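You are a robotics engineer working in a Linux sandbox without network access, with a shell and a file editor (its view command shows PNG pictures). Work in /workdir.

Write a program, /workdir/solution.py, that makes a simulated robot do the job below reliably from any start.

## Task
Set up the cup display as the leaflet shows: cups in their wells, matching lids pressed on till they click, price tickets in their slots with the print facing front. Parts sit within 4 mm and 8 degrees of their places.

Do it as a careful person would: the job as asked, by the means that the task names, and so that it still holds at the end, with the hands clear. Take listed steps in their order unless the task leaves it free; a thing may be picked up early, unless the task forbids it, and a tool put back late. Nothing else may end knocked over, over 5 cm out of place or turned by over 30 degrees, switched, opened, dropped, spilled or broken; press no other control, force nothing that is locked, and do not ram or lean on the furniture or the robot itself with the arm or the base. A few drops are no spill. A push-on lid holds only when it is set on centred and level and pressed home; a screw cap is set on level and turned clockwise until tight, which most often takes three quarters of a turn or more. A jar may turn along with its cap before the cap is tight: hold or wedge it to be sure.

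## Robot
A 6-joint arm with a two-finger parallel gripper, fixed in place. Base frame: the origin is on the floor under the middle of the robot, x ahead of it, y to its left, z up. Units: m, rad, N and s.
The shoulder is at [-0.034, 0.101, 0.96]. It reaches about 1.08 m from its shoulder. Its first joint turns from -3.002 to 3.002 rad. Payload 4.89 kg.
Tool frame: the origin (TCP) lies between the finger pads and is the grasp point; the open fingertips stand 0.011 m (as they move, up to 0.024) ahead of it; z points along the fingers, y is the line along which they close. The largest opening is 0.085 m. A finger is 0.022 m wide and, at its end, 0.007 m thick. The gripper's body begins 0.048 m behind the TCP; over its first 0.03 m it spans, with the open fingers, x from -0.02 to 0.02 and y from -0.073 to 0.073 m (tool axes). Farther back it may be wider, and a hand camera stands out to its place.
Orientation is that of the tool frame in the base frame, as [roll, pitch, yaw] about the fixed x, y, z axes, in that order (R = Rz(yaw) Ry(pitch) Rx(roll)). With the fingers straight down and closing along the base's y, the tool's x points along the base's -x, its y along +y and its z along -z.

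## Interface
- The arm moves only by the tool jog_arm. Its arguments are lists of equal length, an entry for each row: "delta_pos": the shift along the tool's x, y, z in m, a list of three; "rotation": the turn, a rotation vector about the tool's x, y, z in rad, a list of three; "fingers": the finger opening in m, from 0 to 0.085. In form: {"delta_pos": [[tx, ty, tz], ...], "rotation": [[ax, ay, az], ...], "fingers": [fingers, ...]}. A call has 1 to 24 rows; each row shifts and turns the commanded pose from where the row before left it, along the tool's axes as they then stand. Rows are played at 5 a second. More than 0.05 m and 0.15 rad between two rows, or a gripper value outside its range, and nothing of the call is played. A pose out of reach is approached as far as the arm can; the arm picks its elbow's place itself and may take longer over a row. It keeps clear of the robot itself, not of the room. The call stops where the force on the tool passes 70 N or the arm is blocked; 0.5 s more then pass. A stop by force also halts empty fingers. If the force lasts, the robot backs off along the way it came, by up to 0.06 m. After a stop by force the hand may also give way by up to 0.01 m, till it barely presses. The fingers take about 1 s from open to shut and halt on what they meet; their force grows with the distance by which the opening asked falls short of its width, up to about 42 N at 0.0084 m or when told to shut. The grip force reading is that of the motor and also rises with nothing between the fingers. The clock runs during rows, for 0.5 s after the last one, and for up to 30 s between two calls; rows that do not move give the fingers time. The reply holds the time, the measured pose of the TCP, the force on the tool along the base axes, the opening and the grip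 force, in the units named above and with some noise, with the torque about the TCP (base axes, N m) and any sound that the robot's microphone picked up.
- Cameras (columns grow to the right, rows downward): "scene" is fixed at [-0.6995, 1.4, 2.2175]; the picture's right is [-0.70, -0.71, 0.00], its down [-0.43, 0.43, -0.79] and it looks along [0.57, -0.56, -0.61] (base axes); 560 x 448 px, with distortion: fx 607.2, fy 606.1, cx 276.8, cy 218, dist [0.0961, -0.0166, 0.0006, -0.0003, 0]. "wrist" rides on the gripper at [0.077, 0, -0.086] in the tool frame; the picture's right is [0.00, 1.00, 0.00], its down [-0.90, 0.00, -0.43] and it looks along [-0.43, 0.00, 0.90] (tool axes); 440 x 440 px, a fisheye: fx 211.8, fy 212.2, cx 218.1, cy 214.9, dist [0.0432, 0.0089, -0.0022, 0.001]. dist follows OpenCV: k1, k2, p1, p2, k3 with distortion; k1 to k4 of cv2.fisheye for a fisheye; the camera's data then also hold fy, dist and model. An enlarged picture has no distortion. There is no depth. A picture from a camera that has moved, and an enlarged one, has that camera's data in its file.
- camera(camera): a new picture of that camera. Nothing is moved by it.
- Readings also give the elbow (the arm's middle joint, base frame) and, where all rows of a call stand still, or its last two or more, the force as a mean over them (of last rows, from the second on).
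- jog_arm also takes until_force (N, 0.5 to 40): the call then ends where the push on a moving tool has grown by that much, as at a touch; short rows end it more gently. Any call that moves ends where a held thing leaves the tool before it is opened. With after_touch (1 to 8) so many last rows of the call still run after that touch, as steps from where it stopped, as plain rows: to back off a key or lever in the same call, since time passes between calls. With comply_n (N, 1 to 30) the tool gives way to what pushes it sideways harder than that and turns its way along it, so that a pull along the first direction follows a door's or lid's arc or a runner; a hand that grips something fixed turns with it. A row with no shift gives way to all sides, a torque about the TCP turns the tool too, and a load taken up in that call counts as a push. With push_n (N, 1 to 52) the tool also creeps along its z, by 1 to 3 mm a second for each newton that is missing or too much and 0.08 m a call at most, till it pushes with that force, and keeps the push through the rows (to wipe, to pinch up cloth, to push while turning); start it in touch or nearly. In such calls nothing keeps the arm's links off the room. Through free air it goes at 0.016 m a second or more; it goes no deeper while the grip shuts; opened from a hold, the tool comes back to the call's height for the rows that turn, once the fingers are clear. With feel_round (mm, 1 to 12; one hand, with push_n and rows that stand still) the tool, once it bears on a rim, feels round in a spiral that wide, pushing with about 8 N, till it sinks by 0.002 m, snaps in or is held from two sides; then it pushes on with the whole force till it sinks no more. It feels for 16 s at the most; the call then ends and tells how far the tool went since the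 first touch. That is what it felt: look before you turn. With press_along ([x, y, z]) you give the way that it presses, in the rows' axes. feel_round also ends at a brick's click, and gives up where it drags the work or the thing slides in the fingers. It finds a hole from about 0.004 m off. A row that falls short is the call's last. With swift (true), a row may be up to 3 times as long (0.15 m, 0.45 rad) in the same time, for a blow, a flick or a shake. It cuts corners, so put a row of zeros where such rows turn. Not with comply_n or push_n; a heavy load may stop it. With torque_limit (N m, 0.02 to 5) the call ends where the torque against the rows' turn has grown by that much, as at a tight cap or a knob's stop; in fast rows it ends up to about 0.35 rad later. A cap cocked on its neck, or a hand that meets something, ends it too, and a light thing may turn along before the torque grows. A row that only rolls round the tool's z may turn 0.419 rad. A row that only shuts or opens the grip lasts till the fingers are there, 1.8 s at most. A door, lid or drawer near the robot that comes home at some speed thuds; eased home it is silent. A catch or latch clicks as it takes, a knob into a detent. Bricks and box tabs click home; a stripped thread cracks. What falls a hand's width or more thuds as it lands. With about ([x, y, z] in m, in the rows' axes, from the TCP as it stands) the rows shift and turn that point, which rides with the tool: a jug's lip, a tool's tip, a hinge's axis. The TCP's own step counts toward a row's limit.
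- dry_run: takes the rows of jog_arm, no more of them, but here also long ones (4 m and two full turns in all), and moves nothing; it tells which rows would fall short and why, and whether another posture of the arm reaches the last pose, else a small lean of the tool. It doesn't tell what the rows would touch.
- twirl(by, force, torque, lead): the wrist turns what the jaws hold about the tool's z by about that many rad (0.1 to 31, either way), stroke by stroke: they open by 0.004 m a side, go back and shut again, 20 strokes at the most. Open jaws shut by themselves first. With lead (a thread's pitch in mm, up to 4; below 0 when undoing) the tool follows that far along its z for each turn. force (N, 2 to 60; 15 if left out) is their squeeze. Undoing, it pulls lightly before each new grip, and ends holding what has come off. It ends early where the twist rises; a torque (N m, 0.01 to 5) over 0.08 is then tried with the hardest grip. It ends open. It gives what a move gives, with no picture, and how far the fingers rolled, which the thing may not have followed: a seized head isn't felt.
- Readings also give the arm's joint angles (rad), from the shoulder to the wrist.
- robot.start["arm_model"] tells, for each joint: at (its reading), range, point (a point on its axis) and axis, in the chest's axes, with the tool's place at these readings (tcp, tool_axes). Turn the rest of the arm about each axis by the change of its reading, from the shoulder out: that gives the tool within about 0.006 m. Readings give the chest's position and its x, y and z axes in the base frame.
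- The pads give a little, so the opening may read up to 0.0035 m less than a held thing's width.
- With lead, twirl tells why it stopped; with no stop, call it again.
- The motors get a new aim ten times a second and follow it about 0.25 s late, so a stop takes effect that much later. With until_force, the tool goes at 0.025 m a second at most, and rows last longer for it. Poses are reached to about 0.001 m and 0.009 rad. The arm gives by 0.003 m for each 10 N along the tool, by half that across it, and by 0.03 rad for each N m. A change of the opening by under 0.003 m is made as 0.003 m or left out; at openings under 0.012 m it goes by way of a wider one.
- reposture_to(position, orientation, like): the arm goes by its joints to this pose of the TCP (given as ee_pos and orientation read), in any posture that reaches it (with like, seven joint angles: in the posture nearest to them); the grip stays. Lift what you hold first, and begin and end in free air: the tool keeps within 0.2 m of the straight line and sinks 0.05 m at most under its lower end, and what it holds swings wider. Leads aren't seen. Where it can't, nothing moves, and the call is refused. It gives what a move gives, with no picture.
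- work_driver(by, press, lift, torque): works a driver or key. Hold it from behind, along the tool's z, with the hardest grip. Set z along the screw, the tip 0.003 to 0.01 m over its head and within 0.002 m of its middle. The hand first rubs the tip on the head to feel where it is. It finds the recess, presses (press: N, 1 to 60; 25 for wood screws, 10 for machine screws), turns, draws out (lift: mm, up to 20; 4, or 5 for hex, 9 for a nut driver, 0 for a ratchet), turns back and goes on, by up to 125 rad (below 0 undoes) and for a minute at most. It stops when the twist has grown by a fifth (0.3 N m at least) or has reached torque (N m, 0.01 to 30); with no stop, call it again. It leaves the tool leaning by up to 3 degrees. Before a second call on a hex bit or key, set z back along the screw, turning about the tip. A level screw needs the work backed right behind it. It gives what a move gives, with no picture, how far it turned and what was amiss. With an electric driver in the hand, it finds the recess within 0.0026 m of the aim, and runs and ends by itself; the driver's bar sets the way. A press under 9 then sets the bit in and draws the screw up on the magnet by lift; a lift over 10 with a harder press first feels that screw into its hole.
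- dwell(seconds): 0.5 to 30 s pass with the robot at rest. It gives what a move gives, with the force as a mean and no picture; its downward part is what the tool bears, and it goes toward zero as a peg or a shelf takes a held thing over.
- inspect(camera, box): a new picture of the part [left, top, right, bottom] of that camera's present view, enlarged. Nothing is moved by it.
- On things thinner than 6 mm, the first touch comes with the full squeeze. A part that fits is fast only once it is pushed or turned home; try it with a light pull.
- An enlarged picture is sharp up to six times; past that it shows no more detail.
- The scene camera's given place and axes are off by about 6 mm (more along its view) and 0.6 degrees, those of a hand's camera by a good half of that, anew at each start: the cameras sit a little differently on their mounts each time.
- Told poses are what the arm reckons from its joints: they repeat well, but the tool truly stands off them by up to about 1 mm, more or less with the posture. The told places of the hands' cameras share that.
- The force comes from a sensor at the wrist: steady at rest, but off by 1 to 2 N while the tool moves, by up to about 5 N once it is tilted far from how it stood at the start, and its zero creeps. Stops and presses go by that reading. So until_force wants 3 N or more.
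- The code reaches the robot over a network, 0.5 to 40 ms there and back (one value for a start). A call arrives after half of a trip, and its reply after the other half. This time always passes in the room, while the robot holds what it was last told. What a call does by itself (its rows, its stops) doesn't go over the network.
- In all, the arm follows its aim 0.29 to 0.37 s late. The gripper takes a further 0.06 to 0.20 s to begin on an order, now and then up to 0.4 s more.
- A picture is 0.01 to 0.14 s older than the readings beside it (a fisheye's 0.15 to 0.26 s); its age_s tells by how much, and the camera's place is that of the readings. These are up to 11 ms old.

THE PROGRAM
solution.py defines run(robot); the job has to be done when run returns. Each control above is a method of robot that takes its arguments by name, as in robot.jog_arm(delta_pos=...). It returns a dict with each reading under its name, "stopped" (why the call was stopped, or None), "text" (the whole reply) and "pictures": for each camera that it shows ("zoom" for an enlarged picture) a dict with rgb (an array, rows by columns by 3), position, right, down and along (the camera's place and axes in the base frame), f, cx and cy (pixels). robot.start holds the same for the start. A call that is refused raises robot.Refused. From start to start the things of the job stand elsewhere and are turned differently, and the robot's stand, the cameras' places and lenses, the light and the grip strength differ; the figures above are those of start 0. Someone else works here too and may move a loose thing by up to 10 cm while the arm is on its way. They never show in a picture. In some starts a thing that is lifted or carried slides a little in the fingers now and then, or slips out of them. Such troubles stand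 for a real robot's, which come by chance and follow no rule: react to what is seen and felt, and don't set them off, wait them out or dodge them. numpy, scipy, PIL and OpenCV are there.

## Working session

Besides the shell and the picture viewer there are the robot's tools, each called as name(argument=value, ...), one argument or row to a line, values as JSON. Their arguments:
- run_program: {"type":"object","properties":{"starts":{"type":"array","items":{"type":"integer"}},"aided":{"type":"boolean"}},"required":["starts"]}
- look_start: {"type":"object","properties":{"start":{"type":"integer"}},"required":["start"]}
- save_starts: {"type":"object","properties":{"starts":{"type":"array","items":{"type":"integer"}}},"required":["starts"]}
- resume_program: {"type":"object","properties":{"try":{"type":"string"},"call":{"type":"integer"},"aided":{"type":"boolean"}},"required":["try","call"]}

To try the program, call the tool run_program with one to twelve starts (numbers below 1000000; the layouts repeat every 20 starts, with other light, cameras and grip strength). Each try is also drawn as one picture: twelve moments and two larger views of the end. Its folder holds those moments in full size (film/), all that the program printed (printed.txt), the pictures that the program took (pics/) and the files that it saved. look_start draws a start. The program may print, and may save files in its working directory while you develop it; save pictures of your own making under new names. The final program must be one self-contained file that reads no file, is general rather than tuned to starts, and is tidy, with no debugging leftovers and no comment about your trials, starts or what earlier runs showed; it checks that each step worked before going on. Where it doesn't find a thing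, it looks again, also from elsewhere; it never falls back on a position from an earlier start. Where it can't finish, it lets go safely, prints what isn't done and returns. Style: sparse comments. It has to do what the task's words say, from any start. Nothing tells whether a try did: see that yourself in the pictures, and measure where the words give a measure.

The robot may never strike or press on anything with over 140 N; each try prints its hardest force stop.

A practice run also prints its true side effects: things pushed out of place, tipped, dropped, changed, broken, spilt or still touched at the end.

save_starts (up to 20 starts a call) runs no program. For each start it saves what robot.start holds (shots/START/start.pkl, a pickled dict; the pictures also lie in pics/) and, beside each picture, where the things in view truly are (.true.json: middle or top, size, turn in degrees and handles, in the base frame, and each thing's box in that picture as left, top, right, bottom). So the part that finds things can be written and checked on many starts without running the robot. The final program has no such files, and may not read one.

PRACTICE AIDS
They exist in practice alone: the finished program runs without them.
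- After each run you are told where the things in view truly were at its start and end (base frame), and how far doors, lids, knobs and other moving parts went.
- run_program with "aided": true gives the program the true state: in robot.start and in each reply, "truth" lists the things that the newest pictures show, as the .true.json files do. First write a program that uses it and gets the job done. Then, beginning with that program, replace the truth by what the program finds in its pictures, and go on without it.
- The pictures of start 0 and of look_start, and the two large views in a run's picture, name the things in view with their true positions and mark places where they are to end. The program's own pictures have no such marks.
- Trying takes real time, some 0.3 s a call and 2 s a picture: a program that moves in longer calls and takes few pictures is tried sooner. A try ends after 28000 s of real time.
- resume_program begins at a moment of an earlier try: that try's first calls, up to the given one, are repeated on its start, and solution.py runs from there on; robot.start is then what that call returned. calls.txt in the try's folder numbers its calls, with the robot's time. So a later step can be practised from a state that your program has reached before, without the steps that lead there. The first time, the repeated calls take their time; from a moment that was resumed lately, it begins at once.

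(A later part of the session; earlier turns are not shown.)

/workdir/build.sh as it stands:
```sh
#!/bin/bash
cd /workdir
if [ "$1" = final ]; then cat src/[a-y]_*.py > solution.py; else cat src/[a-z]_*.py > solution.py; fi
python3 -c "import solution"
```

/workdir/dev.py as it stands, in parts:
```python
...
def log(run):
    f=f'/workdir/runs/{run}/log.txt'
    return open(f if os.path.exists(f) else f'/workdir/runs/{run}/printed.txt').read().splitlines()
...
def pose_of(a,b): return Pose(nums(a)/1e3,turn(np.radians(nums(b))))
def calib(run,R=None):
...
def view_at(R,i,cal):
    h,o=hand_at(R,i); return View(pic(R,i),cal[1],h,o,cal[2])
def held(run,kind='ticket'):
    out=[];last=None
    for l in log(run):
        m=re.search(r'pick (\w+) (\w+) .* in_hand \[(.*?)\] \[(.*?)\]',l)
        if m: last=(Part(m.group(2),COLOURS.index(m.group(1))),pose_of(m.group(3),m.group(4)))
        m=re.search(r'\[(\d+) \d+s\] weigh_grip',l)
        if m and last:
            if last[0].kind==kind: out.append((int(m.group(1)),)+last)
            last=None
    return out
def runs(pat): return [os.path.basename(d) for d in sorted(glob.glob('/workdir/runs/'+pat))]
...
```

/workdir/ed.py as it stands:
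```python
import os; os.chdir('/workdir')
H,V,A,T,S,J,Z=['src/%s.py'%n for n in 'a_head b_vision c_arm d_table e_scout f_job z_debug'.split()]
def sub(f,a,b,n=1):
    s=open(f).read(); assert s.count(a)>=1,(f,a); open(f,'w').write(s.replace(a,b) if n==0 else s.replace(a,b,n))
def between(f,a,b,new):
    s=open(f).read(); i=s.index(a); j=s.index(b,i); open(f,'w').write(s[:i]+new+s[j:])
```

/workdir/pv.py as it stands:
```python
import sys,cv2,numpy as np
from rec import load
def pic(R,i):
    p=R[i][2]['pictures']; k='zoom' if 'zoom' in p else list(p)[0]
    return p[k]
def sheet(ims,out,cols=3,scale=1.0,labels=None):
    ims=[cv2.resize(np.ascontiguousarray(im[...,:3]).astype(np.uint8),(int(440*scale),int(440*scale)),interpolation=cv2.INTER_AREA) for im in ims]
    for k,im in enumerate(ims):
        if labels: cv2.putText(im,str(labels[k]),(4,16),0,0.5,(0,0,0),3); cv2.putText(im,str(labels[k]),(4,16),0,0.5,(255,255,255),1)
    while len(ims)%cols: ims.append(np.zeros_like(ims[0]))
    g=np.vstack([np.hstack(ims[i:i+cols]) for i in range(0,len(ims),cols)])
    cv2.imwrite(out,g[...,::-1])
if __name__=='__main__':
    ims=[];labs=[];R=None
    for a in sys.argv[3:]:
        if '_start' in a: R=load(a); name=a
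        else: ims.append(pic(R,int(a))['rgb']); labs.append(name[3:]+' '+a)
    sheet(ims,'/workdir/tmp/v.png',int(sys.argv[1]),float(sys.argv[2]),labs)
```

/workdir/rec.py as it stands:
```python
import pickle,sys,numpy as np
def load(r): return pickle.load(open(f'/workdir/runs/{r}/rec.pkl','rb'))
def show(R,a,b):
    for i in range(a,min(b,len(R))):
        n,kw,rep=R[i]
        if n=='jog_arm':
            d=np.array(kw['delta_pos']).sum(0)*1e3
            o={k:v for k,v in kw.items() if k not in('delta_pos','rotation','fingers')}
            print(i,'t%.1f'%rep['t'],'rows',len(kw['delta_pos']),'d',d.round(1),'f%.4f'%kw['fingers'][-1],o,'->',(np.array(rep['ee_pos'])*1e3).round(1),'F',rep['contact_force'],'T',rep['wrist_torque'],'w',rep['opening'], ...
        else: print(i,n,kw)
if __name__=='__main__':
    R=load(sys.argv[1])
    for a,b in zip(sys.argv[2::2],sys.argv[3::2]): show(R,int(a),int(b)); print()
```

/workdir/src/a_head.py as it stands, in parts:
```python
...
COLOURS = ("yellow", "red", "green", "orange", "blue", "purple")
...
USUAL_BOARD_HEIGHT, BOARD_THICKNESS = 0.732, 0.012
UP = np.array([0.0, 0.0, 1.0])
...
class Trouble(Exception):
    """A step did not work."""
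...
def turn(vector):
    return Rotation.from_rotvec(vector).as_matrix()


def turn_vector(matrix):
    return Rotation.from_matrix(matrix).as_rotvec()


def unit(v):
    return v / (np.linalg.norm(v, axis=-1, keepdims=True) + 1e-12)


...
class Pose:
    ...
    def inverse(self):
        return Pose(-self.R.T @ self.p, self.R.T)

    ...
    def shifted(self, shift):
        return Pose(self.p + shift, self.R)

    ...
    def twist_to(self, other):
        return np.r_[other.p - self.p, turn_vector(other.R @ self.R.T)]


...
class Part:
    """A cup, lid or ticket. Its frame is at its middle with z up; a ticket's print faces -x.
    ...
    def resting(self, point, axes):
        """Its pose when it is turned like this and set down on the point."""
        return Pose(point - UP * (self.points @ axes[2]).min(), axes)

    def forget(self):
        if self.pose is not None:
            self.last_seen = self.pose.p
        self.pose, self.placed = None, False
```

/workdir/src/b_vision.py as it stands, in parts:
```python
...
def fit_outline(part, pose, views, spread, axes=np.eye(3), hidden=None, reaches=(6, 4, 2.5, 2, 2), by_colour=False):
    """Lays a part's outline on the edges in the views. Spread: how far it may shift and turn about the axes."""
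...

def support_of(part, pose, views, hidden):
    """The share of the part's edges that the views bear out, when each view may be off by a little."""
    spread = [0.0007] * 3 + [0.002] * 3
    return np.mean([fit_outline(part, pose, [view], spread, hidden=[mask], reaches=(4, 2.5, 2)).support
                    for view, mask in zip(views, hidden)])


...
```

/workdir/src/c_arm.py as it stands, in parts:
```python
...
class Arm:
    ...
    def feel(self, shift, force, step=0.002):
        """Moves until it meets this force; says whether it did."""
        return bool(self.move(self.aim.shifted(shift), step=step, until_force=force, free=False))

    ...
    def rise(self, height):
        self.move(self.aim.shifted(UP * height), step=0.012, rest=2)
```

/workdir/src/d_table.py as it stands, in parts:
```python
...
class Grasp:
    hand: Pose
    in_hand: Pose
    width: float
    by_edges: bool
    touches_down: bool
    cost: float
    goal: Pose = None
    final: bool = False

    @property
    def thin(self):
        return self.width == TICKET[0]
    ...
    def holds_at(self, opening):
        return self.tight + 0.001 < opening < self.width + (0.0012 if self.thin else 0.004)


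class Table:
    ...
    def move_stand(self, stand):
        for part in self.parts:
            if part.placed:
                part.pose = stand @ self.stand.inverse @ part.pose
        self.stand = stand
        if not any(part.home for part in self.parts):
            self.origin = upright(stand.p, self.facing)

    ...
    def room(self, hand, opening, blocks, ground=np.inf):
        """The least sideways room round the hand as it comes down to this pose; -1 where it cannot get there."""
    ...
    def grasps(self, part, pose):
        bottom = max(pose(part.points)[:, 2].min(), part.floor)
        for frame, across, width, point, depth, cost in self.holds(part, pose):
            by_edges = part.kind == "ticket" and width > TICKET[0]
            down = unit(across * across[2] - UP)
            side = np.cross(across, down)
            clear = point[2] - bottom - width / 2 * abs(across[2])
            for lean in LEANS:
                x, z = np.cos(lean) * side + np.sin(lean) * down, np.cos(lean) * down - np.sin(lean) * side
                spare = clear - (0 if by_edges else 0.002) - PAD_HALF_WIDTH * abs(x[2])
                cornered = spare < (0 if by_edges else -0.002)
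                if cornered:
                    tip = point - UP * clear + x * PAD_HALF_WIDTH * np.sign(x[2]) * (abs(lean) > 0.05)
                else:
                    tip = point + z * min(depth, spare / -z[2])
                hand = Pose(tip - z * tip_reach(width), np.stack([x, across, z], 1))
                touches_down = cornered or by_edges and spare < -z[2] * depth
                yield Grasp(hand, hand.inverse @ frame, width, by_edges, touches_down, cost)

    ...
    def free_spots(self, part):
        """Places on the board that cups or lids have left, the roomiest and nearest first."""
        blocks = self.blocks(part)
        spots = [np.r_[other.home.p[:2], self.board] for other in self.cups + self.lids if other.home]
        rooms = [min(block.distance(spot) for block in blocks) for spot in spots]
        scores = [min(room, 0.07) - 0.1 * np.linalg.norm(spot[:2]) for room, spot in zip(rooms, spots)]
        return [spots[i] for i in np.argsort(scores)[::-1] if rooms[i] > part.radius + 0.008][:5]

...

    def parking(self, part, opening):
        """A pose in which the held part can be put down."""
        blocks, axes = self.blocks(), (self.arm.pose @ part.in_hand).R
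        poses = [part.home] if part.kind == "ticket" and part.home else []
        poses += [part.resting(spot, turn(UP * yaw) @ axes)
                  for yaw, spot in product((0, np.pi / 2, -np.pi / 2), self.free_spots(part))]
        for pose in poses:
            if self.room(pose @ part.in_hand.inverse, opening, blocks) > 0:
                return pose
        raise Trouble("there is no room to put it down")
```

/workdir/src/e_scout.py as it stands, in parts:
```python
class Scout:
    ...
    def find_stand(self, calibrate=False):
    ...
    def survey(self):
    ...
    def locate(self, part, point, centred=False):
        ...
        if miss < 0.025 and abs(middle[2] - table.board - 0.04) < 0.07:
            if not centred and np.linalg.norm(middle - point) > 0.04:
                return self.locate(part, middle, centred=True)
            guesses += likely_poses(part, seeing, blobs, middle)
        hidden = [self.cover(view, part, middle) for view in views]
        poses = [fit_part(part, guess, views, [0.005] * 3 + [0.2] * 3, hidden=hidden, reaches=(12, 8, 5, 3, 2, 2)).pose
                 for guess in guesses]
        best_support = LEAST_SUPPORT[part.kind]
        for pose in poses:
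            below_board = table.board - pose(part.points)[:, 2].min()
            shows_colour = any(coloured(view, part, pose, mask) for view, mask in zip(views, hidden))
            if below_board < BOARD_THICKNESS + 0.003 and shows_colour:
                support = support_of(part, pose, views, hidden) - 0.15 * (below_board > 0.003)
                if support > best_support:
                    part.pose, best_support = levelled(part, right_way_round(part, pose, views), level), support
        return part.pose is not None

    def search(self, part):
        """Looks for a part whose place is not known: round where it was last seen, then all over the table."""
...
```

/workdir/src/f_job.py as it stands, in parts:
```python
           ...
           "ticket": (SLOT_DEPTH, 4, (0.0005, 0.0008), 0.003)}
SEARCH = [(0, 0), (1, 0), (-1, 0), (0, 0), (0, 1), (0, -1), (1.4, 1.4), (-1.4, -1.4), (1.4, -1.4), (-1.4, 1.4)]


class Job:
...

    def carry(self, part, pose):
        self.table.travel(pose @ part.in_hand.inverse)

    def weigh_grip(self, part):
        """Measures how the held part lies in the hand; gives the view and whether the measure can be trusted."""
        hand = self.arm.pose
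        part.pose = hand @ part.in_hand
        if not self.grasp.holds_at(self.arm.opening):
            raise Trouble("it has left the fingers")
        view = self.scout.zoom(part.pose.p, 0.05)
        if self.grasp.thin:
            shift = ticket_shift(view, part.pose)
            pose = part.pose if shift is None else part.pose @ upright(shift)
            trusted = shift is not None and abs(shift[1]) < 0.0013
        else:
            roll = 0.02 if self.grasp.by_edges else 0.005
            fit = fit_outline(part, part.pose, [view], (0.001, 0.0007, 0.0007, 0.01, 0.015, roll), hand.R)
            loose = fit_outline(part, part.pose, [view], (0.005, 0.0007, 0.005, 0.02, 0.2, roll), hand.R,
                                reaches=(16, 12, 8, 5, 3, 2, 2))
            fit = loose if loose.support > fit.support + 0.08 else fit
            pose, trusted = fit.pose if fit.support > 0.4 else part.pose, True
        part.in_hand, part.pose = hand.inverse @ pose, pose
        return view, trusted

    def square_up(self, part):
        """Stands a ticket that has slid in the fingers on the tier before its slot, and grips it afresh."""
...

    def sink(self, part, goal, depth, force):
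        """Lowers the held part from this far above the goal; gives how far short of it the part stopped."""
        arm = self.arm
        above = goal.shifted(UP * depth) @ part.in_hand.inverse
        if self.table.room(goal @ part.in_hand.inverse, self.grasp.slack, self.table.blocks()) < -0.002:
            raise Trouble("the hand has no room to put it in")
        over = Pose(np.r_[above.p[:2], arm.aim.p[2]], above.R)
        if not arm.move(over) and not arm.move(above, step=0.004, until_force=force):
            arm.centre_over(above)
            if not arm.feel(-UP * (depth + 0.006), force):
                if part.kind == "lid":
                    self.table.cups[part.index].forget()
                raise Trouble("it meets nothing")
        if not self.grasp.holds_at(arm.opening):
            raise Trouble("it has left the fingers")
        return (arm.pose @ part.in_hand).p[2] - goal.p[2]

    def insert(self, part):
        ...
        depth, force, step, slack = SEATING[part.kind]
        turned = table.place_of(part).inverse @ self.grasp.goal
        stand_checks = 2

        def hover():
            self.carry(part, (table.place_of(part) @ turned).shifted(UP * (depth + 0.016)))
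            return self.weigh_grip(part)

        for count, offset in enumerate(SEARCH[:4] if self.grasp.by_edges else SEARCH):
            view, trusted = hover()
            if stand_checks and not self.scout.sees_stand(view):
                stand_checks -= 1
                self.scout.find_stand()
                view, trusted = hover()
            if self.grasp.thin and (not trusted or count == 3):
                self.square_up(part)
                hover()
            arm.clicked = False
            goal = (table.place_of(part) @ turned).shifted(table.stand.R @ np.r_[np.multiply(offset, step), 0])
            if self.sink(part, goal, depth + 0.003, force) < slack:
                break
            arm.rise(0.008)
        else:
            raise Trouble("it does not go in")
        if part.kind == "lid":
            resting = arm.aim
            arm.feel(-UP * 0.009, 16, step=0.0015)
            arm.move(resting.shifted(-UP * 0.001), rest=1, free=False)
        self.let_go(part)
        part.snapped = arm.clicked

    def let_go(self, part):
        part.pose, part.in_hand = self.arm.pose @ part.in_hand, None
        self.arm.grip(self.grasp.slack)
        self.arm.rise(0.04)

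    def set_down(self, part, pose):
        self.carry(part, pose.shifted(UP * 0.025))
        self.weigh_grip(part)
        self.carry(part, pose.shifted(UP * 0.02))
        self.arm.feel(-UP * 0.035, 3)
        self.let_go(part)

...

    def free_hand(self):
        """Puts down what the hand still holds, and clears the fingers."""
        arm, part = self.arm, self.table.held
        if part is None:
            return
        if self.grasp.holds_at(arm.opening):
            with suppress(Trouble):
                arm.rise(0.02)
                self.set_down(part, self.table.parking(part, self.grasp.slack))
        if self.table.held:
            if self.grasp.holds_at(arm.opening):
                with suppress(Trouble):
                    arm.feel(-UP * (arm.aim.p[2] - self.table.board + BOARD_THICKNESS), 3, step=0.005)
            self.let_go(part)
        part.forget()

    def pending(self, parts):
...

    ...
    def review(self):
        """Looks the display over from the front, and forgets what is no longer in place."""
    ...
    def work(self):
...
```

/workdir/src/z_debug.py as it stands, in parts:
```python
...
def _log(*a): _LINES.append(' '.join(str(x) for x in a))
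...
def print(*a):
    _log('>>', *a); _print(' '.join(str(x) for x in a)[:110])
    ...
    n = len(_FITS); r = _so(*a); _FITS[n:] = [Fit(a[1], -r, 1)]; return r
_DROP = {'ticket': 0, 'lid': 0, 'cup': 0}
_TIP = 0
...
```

View /workdir/tmp/v.png

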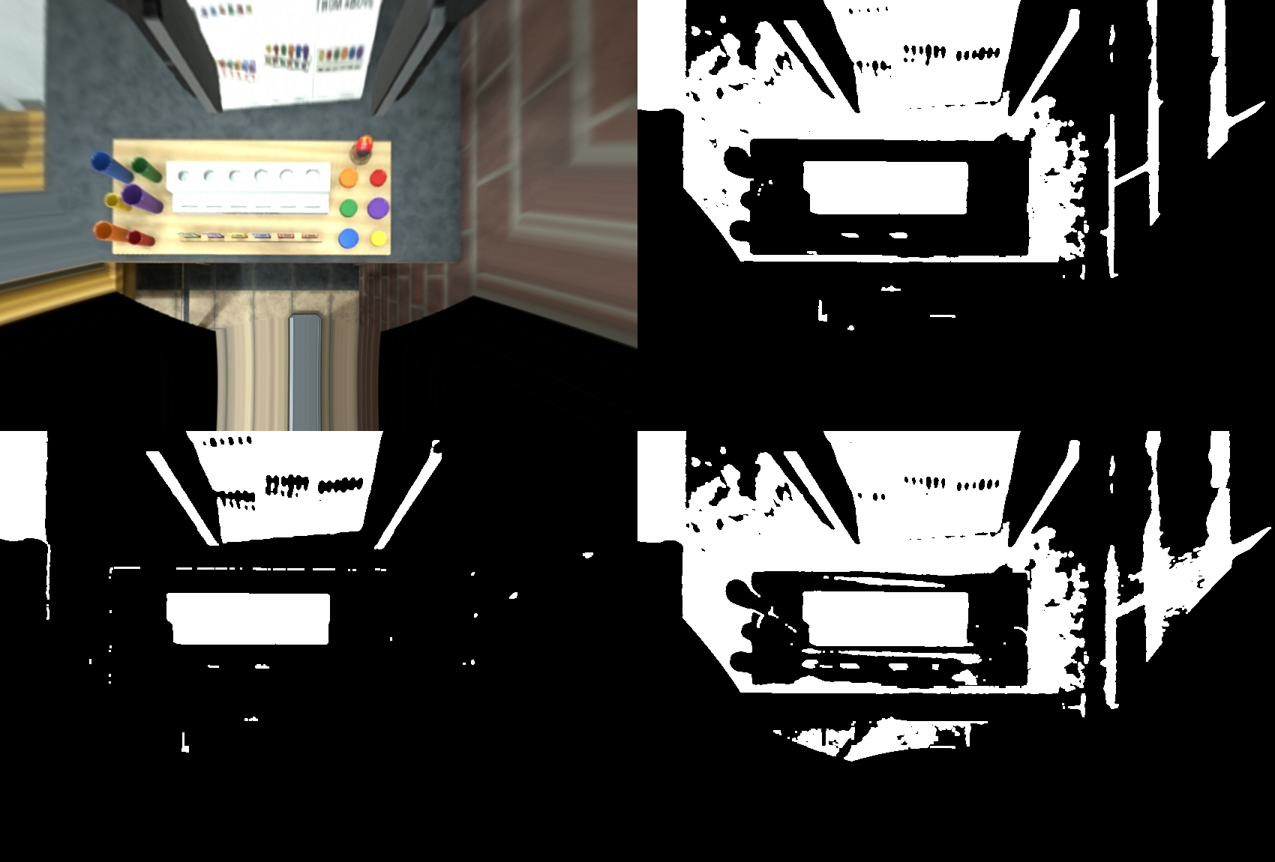

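```bash
cd /workdir && python3 - <<'EOF'
from rec import load
R=load('029_start85'); print([i for i in range(125,220) if R[i][0]=='inspect'])
EOF
python3 pv.py 3 1.0 029_start85 136 142 150 156 166 212
```

```text
[129, 136, 142, 150, 156, 159, 161, 163, 166, 174, 176, 178, 181, 187, 189, 191, 193, 199, 207, 212]
```

View /workdir/tmp/v.png

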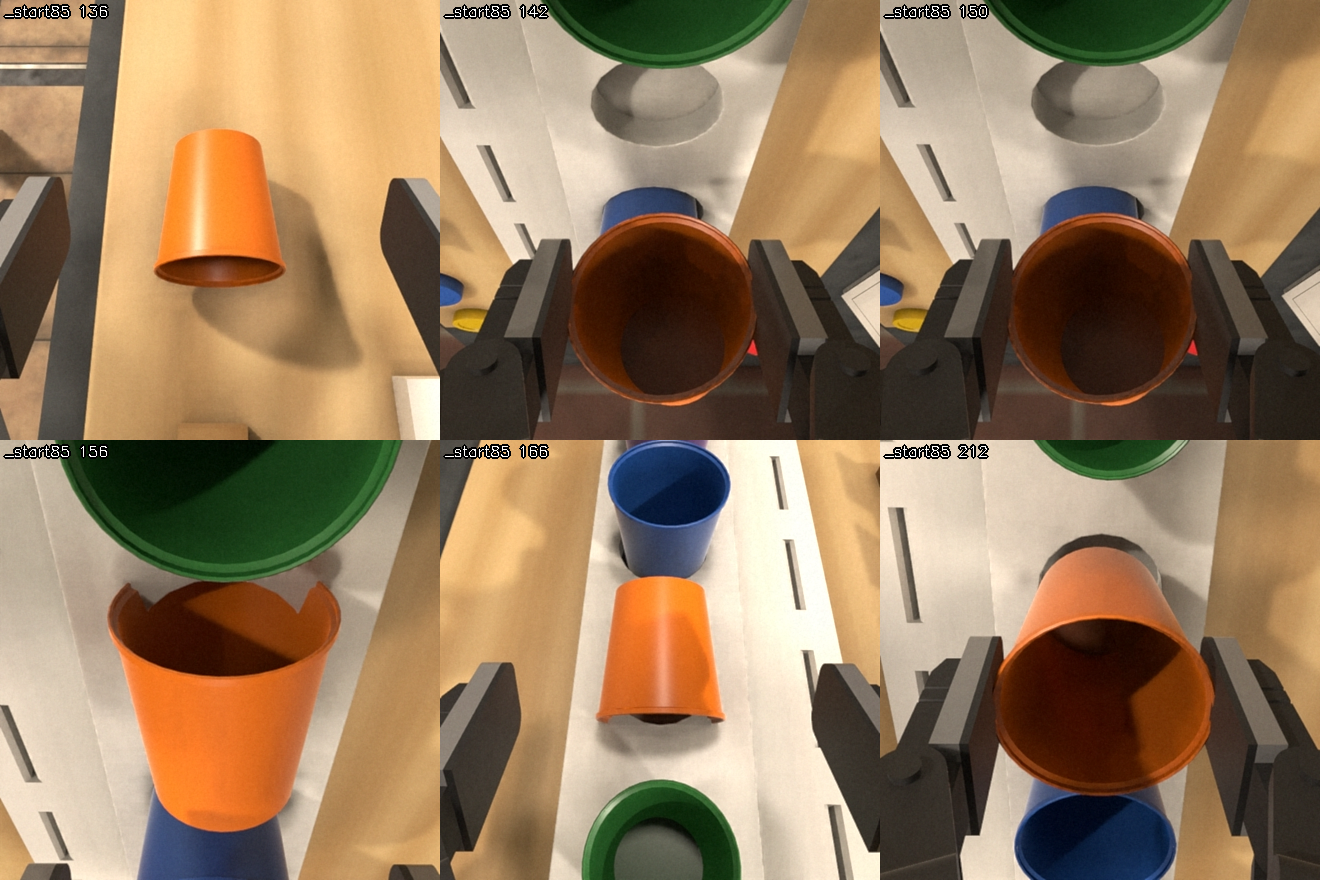

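```bash
cd /workdir && cat > t36.py <<'EOF'
from dev import *
from collections import defaultdict
d=defaultdict(list)
for run in runs('0[12]*'):
    if run<'016': continue
    name=None
    try: L=log(run)
    except Exception: continue
    for l in L:
        m=re.search(r'pick (\w+ \w+) w .* lean (\S+) final (\w+)',l)
        if m: name=m.groups()
        m=re.search(r'\[(\d+) \d+s\] weigh_grip (\w+) w (\S+) sup \[(.+?)\] change (.*)',l)
        if m and name: d[name[0].split()[1]].append((max(map(float,m.group(4).split(','))),run,m.group(1),name,m.group(5)))
for k,v in d.items():
    v.sort(); print(k,len(v),np.percentile([x[0] for x in v],[1,5,25,50]))
    for x in v[:16]: print('   ',x)
EOF
python3 t36.py; sed -n '/^def fit_outline/,/^def fit_part/p' src/b_vision.py; grep -n "fit_stand" runs/029_start85/log.txt runs/023_start2/log.txt
```

```text
cup 650 [0.69 0.75 0.77 0.78]
    (0.14, '029_start85', '150', ('orange cup', '-51', 'True'), '[0. 0. 0.] [ 0. -0. -0.]')
    (0.15, '029_start85', '142', ('orange cup', '-51', 'True'), '[-0. -0. -0.] [ 0. -0. -0.]')
    (0.61, '025_start5', '74', ('green cup', '-0', 'True'), '[ 0.27  1.95 -1.56] [-3.2 -0.1  0. ]')
    (0.62, '023_start5', '199', ('yellow cup', '0', 'True'), '[-0.15 -1.36 -0.73] [ 4.3  0.3 -0. ]')
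    (0.66, '016_start5', '44', ('blue cup', '0', 'True'), '[ 0.92  0.52 -0.28] [-0.1 -0.4 -0. ]')
    (0.68, '026_start5', '46', ('blue cup', '-0', 'True'), '[ 0.72  0.4  -0.69] [-0.1 -0.1  0. ]')
    (0.69, '028_start83', '43', ('blue cup', '-0', 'True'), '[ 0.53 -0.38 -0.14] [-0.2  0.9  0. ]')
    (0.7, '019_start44', '43', ('blue cup', '-0', 'True'), '[ 0.55  0.12 -0.62] [-0.  -0.2 -0. ]')
    (0.7, '020_start61', '44', ('blue cup', '-0', 'True'), '[ 0.87 -0.44 -0.55] [-0.1 -0.2 -0. ]')
    (0.7, '026_start7', '77', ('orange cup', '-0', 'False'), '[-0.3   0.88  0.06] [-0.  -0.2  0. ]')
    (0.71, '018_start33', '170', ('red cup', '-43', 'True'), '[-1.53  1.89  2.37] [-2.6 -1.4  0.1]')
    (0.72, '020_start59', '99', ('yellow cup', '-0', 'True'), '[-0.17 -0.02  0.76] [-0.2 -0.6 -0. ]')
    (0.73, '018_start29', '78', ('orange cup', '0', 'True'), '[ 0.58  0.09 -0.76] [-0.4  0.   0. ]')
    (0.73, '019_start43', '44', ('blue cup', '-0', 'True'), '[ 0.85 -0.26 -0.59] [-0.1 -0.3 -0. ]')
    (0.73, '025_start13', '30', ('purple cup', '0', 'True'), '[ 0.95  0.18 -0.41] [ 0.2  0.  -0. ]')
    (0.73, '026_start12', '30', ('purple cup', '0', 'True'), '[ 0.73  0.26 -0.26] [-0.1 -0.1 -0. ]')
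lid 939 [0.62 0.9  0.97 0.98]
    (0.49, '016_start5', '129', ('purple lid', '-0', 'True'), '[-0.51 -0.19  6.66] [  0.2 -20.9   0. ]')
    (0.5, '029_start85', '603', ('purple lid', '-0', 'True'), '[ 2.35  0.18 -4.47] [-0.1 20.  -0. ]')
    (0.6, '017_start4', '429', ('blue lid', '43', 'True'), '[-0.1  -0.18  0.14] [ 0. -0.  0.]')
    (0.6, '017_start4', '437', ('blue lid', '43', 'True'), '[ 0.21  0.14 -0.15] [ 0.  0. -0.]')
    (0.6, '017_start4', '443', ('blue lid', '43', 'True'), '[-0.19 -0.09 -0.03] [ 0. -0. -0.]')
    (0.6, '017_start4', '449', ('blue lid', '43', 'True'), '[ 0.15  0.12 -0.08] [ 0.  0. -0.]')
    (0.6, '017_start4', '455', ('blue lid', '43', 'True'), '[-0.09 -0.02  0.28] [ 0. -0.  0.]')
    (0.6, '017_start4', '469', ('blue lid', '43', 'True'), '[-0.13 -0.23 -0.02] [ 0. -0.  0.]')
    (0.6, '017_start4', '475', ('blue lid', '43', 'True'), '[ 0.14 -0.12  0.02] [ 0.  0. -0.]')
    (0.61, '017_start4', '423', ('blue lid', '43', 'True'), '[ 0.55  0.28 -0.37] [-0.  0. -0.]')
    (0.63, '017_start4', '463', ('blue lid', '43', 'True'), '[ 0.2   0.22 -0.1 ] [ 0.  0. -0.]')
    (0.63, '029_start85', '693', ('purple lid', '0', 'True'), '[-1.2   0.15 -3.02] [ 0.1  5.  -0. ]')
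    (0.64, '017_start4', '327', ('blue lid', '43', 'True'), '[ 0.26  0.31 -0.07] [-0.1 -0.1 -0. ]')
    (0.65, '017_start4', '343', ('blue lid', '43', 'True'), '[ 0.18  0.21 -0.03] [ 0.  -0.1  0. ]')
    (0.66, '016_start11', '260', ('blue lid', '17', 'True'), '[-0.74 -0.41  0.31] [-0.  -0.1  0. ]')
    (0.66, '017_start4', '335', ('blue lid', '43', 'True'), '[0.15 0.17 0.08] [-0.1 -0.3 -0. ]')
ticket 150 [0.86 0.9  0.97 1.  ]
    (0.76, '017_start7', '893', ('blue ticket', '-43', 'True'), '[-0.45 -0.02  1.29] [ 0.1 -0.2 -0.1]')
    (0.86, '021_start71', '264', ('orange ticket', '0', 'False'), '[-1.46  0.1   1.02] [-0.   3.7 -0.2]')
    (0.87, '018_start33', '540', ('green ticket', '-52', 'True'), '[ 0.08 -0.12  0.05] [-0.  -0.4  0. ]')
    (0.89, '018_start33', '623', ('red ticket', '-52', 'True'), '[ 0.12 -0.17 -0.13] [-0.  -0.4  0.7]')
    (0.89, '023_start15', '387', ('red ticket', '-52', 'True'), '[-1.15  0.58 -0.07] [ 0.  -0.7 -0.1]')
    (0.89, '025_start1', '311', ('red ticket', '-52', 'True'), '[-0.44  0.39  0.04] [ 0.1 -0.4 -0.2]')
    (0.9, '023_start15', '394', ('red ticket', '-52', 'True'), '[ 0.46 -0.1   0.2 ] [ 0.  -0.7 -0. ]')
    (0.9, '025_start15', '438', ('red ticket', '-52', 'True'), '[-0.73  0.48  0.16] [-0.1 -1.   0. ]')
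    (0.9, '025_start5', '270', ('purple ticket', '-52', 'True'), '[-1.4   0.4   0.55] [ 0.1 -1.  -0.3]')
    (0.9, '026_start11', '385', ('red ticket', '-52', 'True'), '[-0.76  0.27  0.8 ] [ 0.1 -0.4 -0.2]')
    (0.9, '026_start6', '404', ('red ticket', '0', 'False'), '[-1.57 -0.01  1.01] [-0.1  5.   0.2]')
    (0.91, '017_start11', '478', ('red ticket', '-51', 'True'), '[-0.18  0.06  0.88] [ 0.  -0.3  0.1]')
    (0.91, '021_start71', '293', ('orange ticket', '-52', 'True'), '[ 0.07  0.08 -0.43] [-0.3 -4.2 -0.1]')
    (0.91, '026_start6', '427', ('red ticket', '-52', 'True'), '[ 0.06 -0.    0.  ] [ 0.  -0.8  0.2]')
    (0.91, '026_start8', '477', ('green ticket', '-51', 'True'), '[ 0.61  0.45 -0.84] [ 0.1 -3.   0.3]')
    (0.92, '017_start11', '557', ('orange ticket', '-51', 'True'), '[-1.86  0.07  1.58] [ 0.1 -1.  -0.5]')
def fit_outline(part, pose, views, spread, axes=np.eye(3), hidden=None, reaches=(6, 4, 2.5, 2, 2), by_colour=False):
    """Lays a part's outline on the edges in the views. Spread: how far it may shift and turn about the axes."""
    prior = pose
    hidden = hidden or [view.hand_mask for view in views]
    basis = np.kron(np.eye(2), axes.T) / np.array(spread)[:, None]
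    support = shown = 0.0
    for reach in reaches:
        rows, offsets, total = [], [], 0
        for view, mask in zip(views, hidden):
            for (local, at, normals), rising in features(view, part, pose, mask, by_colour and reach > 3):
                if not len(at):
                    continue
                offset, strength = view.edges(at, normals, reach, rising)
                world = pose(local)
                moves = [view.project(world + 1e-5 * axis) - at for axis in np.eye(3)]
                gradient = np.stack([(move * normals).sum(1) for move in moves], 1) / 1e-5
                found = strength > 1.8
                rows.append(np.hstack([gradient, np.cross(world - pose.p, gradient)])[found])
                offsets.append(offset[found])
                total += len(at)
        if total < 20 or sum(map(len, offsets)) < 8:
            return Fit(pose, 0.0, 0.0)
        rows, offsets, twist = np.vstack(rows), np.concatenate(offsets), np.zeros(6)
        for width in np.geomspace(reach, reach / 4, 6):
            weights = 0.5 / (1 + ((offsets - rows @ twist) / width) ** 2) ** 2
            twist = np.linalg.solve((rows.T * weights) @ rows + basis.T @ basis,
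                                    (rows.T * weights) @ offsets + basis.T @ basis @ pose.twist_to(prior))
        pose = pose.nudged(twist)
        support, shown = (abs(offsets - rows @ twist) < 1).sum() / total, total / 160 / len(views)
    return Fit(pose, support, shown)


def fit_part(part, pose, *arguments, **options):
runs/029_start85/log.txt:1:     fit_stand [620.59 132.64 734.11] [-0.   0.2  0. ] sup 0.99
runs/029_start85/log.txt:903:     fit_stand [620.66 128.65 734.3 ] [-0.1  0.2 -0. ] sup 0.93
runs/023_start2/log.txt:1:     fit_stand [771.13 181.88 733.47] [0.1 0.3 0.1] sup 1.00
runs/023_start2/log.txt:158:     fit_stand [779.74 161.8  726.87] [-0.   0.3  4. ] sup 0.14
runs/023_start2/log.txt:159:     fit_stand [830.61 174.71 733.89] [ 0.1 -0.   6. ] sup 0.95
runs/023_start2/log.txt:361:     fit_stand [830.75 174.79 733.63] [-0.  -0.1  6. ] sup 0.99
```

```bash
cd /workdir && cp -r src old/src_029 && python3 - <<'EOF'
from ed import *
sub(V,'''def support_of(''','''def fit_held(part, view, pivot, roll):
    """Fits a held part, which may have slid in the fingers or swung about their closing line through the pivot."""
    hand = view.hand
    best = fit_outline(part, hand @ part.in_hand, [view], (0.001, 0.0007, 0.0007, 0.01, 0.015, roll), hand.R)
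    for swing in sorted(np.arange(-6, 7) / (4 if part.kind == "cup" else 8), key=abs):
        swung = hand @ Pose(pivot, turn([0, swing, 0])) @ part.in_hand.shifted(-pivot)
        fit = fit_outline(part, swung, [view], (0.005, 0.0007, 0.005, 0.02, 0.2, roll), hand.R,
                          reaches=(16, 12, 8, 5, 3, 2, 2))
        best = fit if fit.support > best.support + 0.08 else best
        if best.support > (0.6 if part.kind == "cup" else 0.8):
            break
    return best


def support_of(''')
sub(T,'''    in_hand: Pose
    width: float''','''    in_hand: Pose
    pivot: np.ndarray
    width: float''')
sub(T,'''yield Grasp(hand, hand.inverse @ frame, width, by_edges, touches_down, cost)''','''yield Grasp(hand, hand.inverse @ frame, hand.inverse(point), width, by_edges, touches_down, cost)''')
between(T,'    def parking','        for pose in poses:','''    def parking(self, part, opening):
        """A pose in which the held part can be put down; a cup or lid upright, if the hand has room for that."""
        blocks, held = self.blocks(), self.arm.pose @ part.in_hand
        righted = turn(unit(np.cross(held.R[:, 2], UP)) * held.tilt) @ held.R
        attitudes = [held.R] if part.kind == "ticket" else [righted, held.R]
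        poses = [part.home] if part.kind == "ticket" and part.home else []
        poses += [part.resting(spot, turn(UP * yaw) @ axes)
                  for axes, yaw, spot in product(attitudes, (0, np.pi / 2, -np.pi / 2), self.free_spots(part))]
''')
between(J,'''            roll = 0.02''','''        part.in_hand, part.pose = hand''','''            fit = fit_held(part, view, self.grasp.pivot, 0.02 if self.grasp.by_edges else 0.005)
            pose = fit.pose if fit.support > 0.4 else part.pose
            swing = np.linalg.norm(turn_vector(pose.R.T @ hand.R @ self.grasp.in_hand.R))
            trusted = fit.support > 0.4 and swing < 0.45
''')
sub(J,'''    def carry(self, part, pose):
''','''    def need_room(self, part, pose):
        if self.table.room(pose @ part.in_hand.inverse, self.grasp.slack, self.table.blocks()) < -0.002:
            raise Trouble("the hand has no room to put it there")

    def carry(self, part, pose):
''')
sub(J,'''        if self.table.room(goal @ part.in_hand.inverse, self.grasp.slack, self.table.blocks()) < -0.002:
            raise Trouble("the hand has no room to put it in")
''','''        self.need_room(part, goal)
''')
sub(J,'''            view, trusted = hover()
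            if stand_checks and''','''            if count == FRESH_START:
                self.scout.find_stand()
            view, trusted = hover()
            if stand_checks and''')
sub(J,'''            if self.grasp.thin and (not trusted or count == 3):
                self.square_up(part)
                hover()
''','''            if self.grasp.thin and (not trusted or count == FRESH_START):
                self.square_up(part)
                hover()
            elif not trusted:
                raise Trouble("it has turned in the fingers")
''')
sub(J,'SEARCH[:4] if','SEARCH[:FRESH_START + 1] if')
sub(J,'''(1.4, -1.4), (-1.4, 1.4)]
''','''(1.4, -1.4), (-1.4, 1.4)]
FRESH_START = 3  # the step of the search before which everything is measured anew
''')
sub(J,'''        else:
            raise Trouble("it does not go in")
''','''        else:
            self.doubt_seat(part)
            raise Trouble("it does not go in")
''')
sub(J,'''                if part.kind == "lid":
                    self.table.cups[part.index].forget()
''','''                self.doubt_seat(part)
''')
sub(J,'''    def sink(self''','''    def doubt_seat(self, part):
        if part.kind == "lid":
            self.table.cups[part.index].placed = False

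    def sink(self''')
sub(J,'''        self.weigh_grip(part)
        self.carry(part, pose.shifted(UP * 0.02))
''','''        self.weigh_grip(part)
        self.need_room(part, pose.shifted(UP * 0.006))
        self.carry(part, pose.shifted(UP * 0.02))
''')
EOF
sed -n '/def pending/,$p' src/f_job.py
```

```text
    def pending(self, parts):
        return [part for part in reversed(parts) if not part.placed and self.failures[part] < 8
                and (part.kind != "lid" or self.table.cups[part.index].placed)]

    def complete(self, parts):
        """Works through the parts. One that has fallen comes next; one that is hemmed in waits for the others."""
        fallen = None
        while self.pending(parts):
            part = min(self.pending(parts), key=lambda part: (part is not fallen, self.failures[part]))
            self.grasp = fallen = None
            if self.failures[part]:
                part.forget()
            try:
                self.install(part, 0.002 if self.failures[part] < 3 else -0.002)
            except SETBACKS as trouble:
                print(f"{part.name}: {trouble}")
                self.failures[part] += 1
                fallen = self.table.held
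                self.free_hand()

    def review(self):
        """Looks the display over from the front, and forgets what is no longer in place."""
        table = self.table
        for pair in ((0, 1), (2, 3), (4, 5)):
            middle = np.mean([row_y(i) for i in pair])
            view = self.scout.front_view(middle, 0.09)
            if not self.scout.sees_stand(view):
                self.scout.find_stand()
                view = self.scout.front_view(middle, 0.09)
            for part in table.lids + table.tickets:
                if part.index in pair and part.placed and not self.scout.seated(part, view):
                    part.forget()

    def work(self):
        table = self.table
        self.scout.survey()
        for reviews_left in (2, 1, 0):
            for parts in (table.cups, table.lids, table.tickets):
                self.complete(parts)
            if reviews_left:
                self.review()
            if not self.pending(table.parts):
                break

    def withdraw(self):
        self.free_hand()
        point = self.arm.aim.p if self.table.stand is None else self.table.stand([-0.15, 0, 0.25])
        self.table.travel(Pose(point, hand_axes(0)), WIDE_OPEN)


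def run(robot):
    job = Job(robot)
    for step in (job.work, job.withdraw):
        try:
            step()
        except SETBACKS as trouble:
            print(f"Stopped: {trouble}")
    missing = [part.name for part in job.table.parts if not part.placed]
    print("Not done: " + ", ".join(missing) if missing else "The display is set up.")
```

```bash
cd /workdir && python3 - <<'EOF'
from ed import *
sub(J,"self.table.cups[part.index].placed = False","self.table.cups[part.index].forget()")
between(J,'    def pending','            self.grasp = fallen = None','''    def pending(self):
        """The parts that are still to do, of the first kind that has any."""
        parts = [part for part in self.table.parts if not part.placed and self.failures[part] < 8
                 and (part.kind != "lid" or self.table.cups[part.index].placed)]
        return [part for part in reversed(parts) if part.kind == parts[0].kind]

    def complete(self):
        """Works through the parts. One that has fallen comes next; one that is hemmed in waits for the others."""
        fallen = None
        while self.pending():
            part = min(self.pending(), key=lambda part: (part is not fallen, self.failures[part]))
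''')
between(J,'    def work','    def withdraw','''    def work(self):
        self.scout.survey()
        self.complete()
        for _ in range(3):
            self.review()
            if not self.pending():
                break
            self.complete()

''')
EOF
./build.sh && cat > t37.py <<'EOF'
from dev import *
import time
for run,calls in (('029_start85',[142,150,603,693]),('016_start5',[129]),('025_start5',[74]),('023_start5',[199]),('017_start4',[429])):
    R=load(run); cal=calib(run,R); last=None; ims=[]
    for l in log(run):
        m=re.search(r'pick (\w+) (\w+) .* in_hand \[(.*?)\] \[(.*?)\]',l)
        if m: last=(Part(m.group(2),COLOURS.index(m.group(1))),pose_of(m.group(3),m.group(4)))
        m=re.search(r'\[(\d+) \d+s\] weigh_grip',l)
        if m and int(m.group(1)) in calls:
            i=int(m.group(1)); p,ih=last; p.in_hand=ih; v=view_at(R,i,cal); t=time.time()
            f=fit_held(p,v,ih(UP*p.height/2*(p.kind=='cup')),0.005)
            d=(v.hand@ih).twist_to(f.pose)
            print(run,i,p.name,'%.2f'%f.support,v.hand.R.T@d[:3]*1e3,np.degrees(v.hand.R.T@d[3:]),'%.2f s'%(time.time()-t))
EOF
python3 t37.py; grep -n "\[60[0-9] \|\[59[0-9] \|\[61[0-9] " runs/029_start85/log.txt | cut -c1-200
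```

```text
029_start85 142 orange cup 0.78 [-27.14   0.09   7.17] [  1.22 -54.13  -0.63] 0.13 s
029_start85 150 orange cup 0.77 [-27.16   0.19   7.27] [  1.29 -54.22  -0.66] 0.12 s
029_start85 603 purple lid 1.00 [ 3.43  0.19 -9.14] [ -0.22 -22.71   0.07] 0.11 s
029_start85 693 purple lid 1.00 [ 0.38  0.22 -9.  ] [-0.36 -6.76  0.07] 0.08 s
016_start5 129 purple lid 0.99 [-0.61  0.18 -4.25] [0.78 8.75 0.04] 0.05 s
025_start5 74 green cup 0.61 [ 0.27  1.95 -1.55] [-3.19 -0.11  0.01] 0.03 s
023_start5 199 yellow cup 0.63 [-0.15 -1.36 -0.72] [ 4.26  0.3  -0.01] 0.03 s
017_start4 429 blue lid 0.65 [-0.81  0.08  1.34] [ 0.01 -0.46  0.  ] 0.15 s
258:  [590 812s] weigh_grip True w 0.0595 sup [0.94, 1.0] change [0.13 0.21 0.07] [-0.1 -0.1 -0. ]
259:  [590 812s] sees_stand True
260:  [593 816s] sink short 4.5 off [ 0.93 -1.67] F [-0.9, 0.5, 0.4]
261:  [596 818s] weigh_grip True w 0.0595 sup [0.84, 1.0] change [-0.73 -0.02  0.91] [-0.3 -6.7 -0. ]
262:  [596 818s] sees_stand True
263:  [599 822s] sink short 5.0 off [-1.07  1.  ] F [-0.4, 0.3, 0.9]
265:  [603 829s] weigh_grip True w 0.0592 sup [0.41, 0.5] change [ 2.35  0.18 -4.47] [-0.1 20.  -0. ]
266:  [607 837s] set_down [469.93 407.07 738.78] [-0.2  0.2  0.1]
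267:  [616 852s] locate purple lid at [490.28 408.03 749.11] True sup [0.89, 0.86, 0.86, 0.89, 0.86, 0.89, -1.0, -0.98, -0.98, -1.0, -0.98, -1.0] [469.36 408.13 783.  ] [ -0.    0.  110.3]
268:  [616 852s] search purple lid [469.36 408.13 783.  ] [ -0.    0.  110.3]
269:  [618 855s] confirm purple lid True sup [1.0] [469.26 407.8  782.87] [ -0.   -0.  110.4]
```

```bash
cd /workdir && python3 - <<'EOF'
from ed import *
between(J,'    def free_hand','    def pending','''    def free_hand(self):
        """Puts down what the hand still holds, and clears the fingers."""
        arm, table, part = self.arm, self.table, self.table.held
        if part and self.grasp.holds_at(arm.opening):
            with suppress(Trouble):
                arm.rise(0.02)
                self.set_down(part, table.parking(part, self.grasp.slack))
        if table.held and self.grasp.holds_at(arm.opening):
            with suppress(Trouble):
                arm.feel(-UP * (arm.aim.p[2] - table.board + BOARD_THICKNESS), 3, step=0.005)
        if table.held:
            self.let_go(part)
            part.forget()

''')
open(Z,'a').write('''
_SHIFT = 0.12
_install = Job.install
def _install2(self, part, lr):
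    if hasattr(self, 'rng') and not self.failures[part] and self.rng.random() < _SHIFT:
        d = np.r_[self.rng.uniform(-0.001, 0.001), self.rng.choice([-1, 1]) * self.rng.uniform(0.0015, 0.006), 0]
        self.table.move_stand(self.table.stand.shifted(d)); _log('   SHIFTED', part.name, d * 1e3)
    _install(self, part, lr)
Job.install = _install2
''')
sub(Z,"_DROP = {'ticket': 0, 'lid': 0, 'cup': 0}","_DROP = {'ticket': 0, 'lid': 0, 'cup': 0.35}")
EOF
./build.sh
```

```text
(no output)
```

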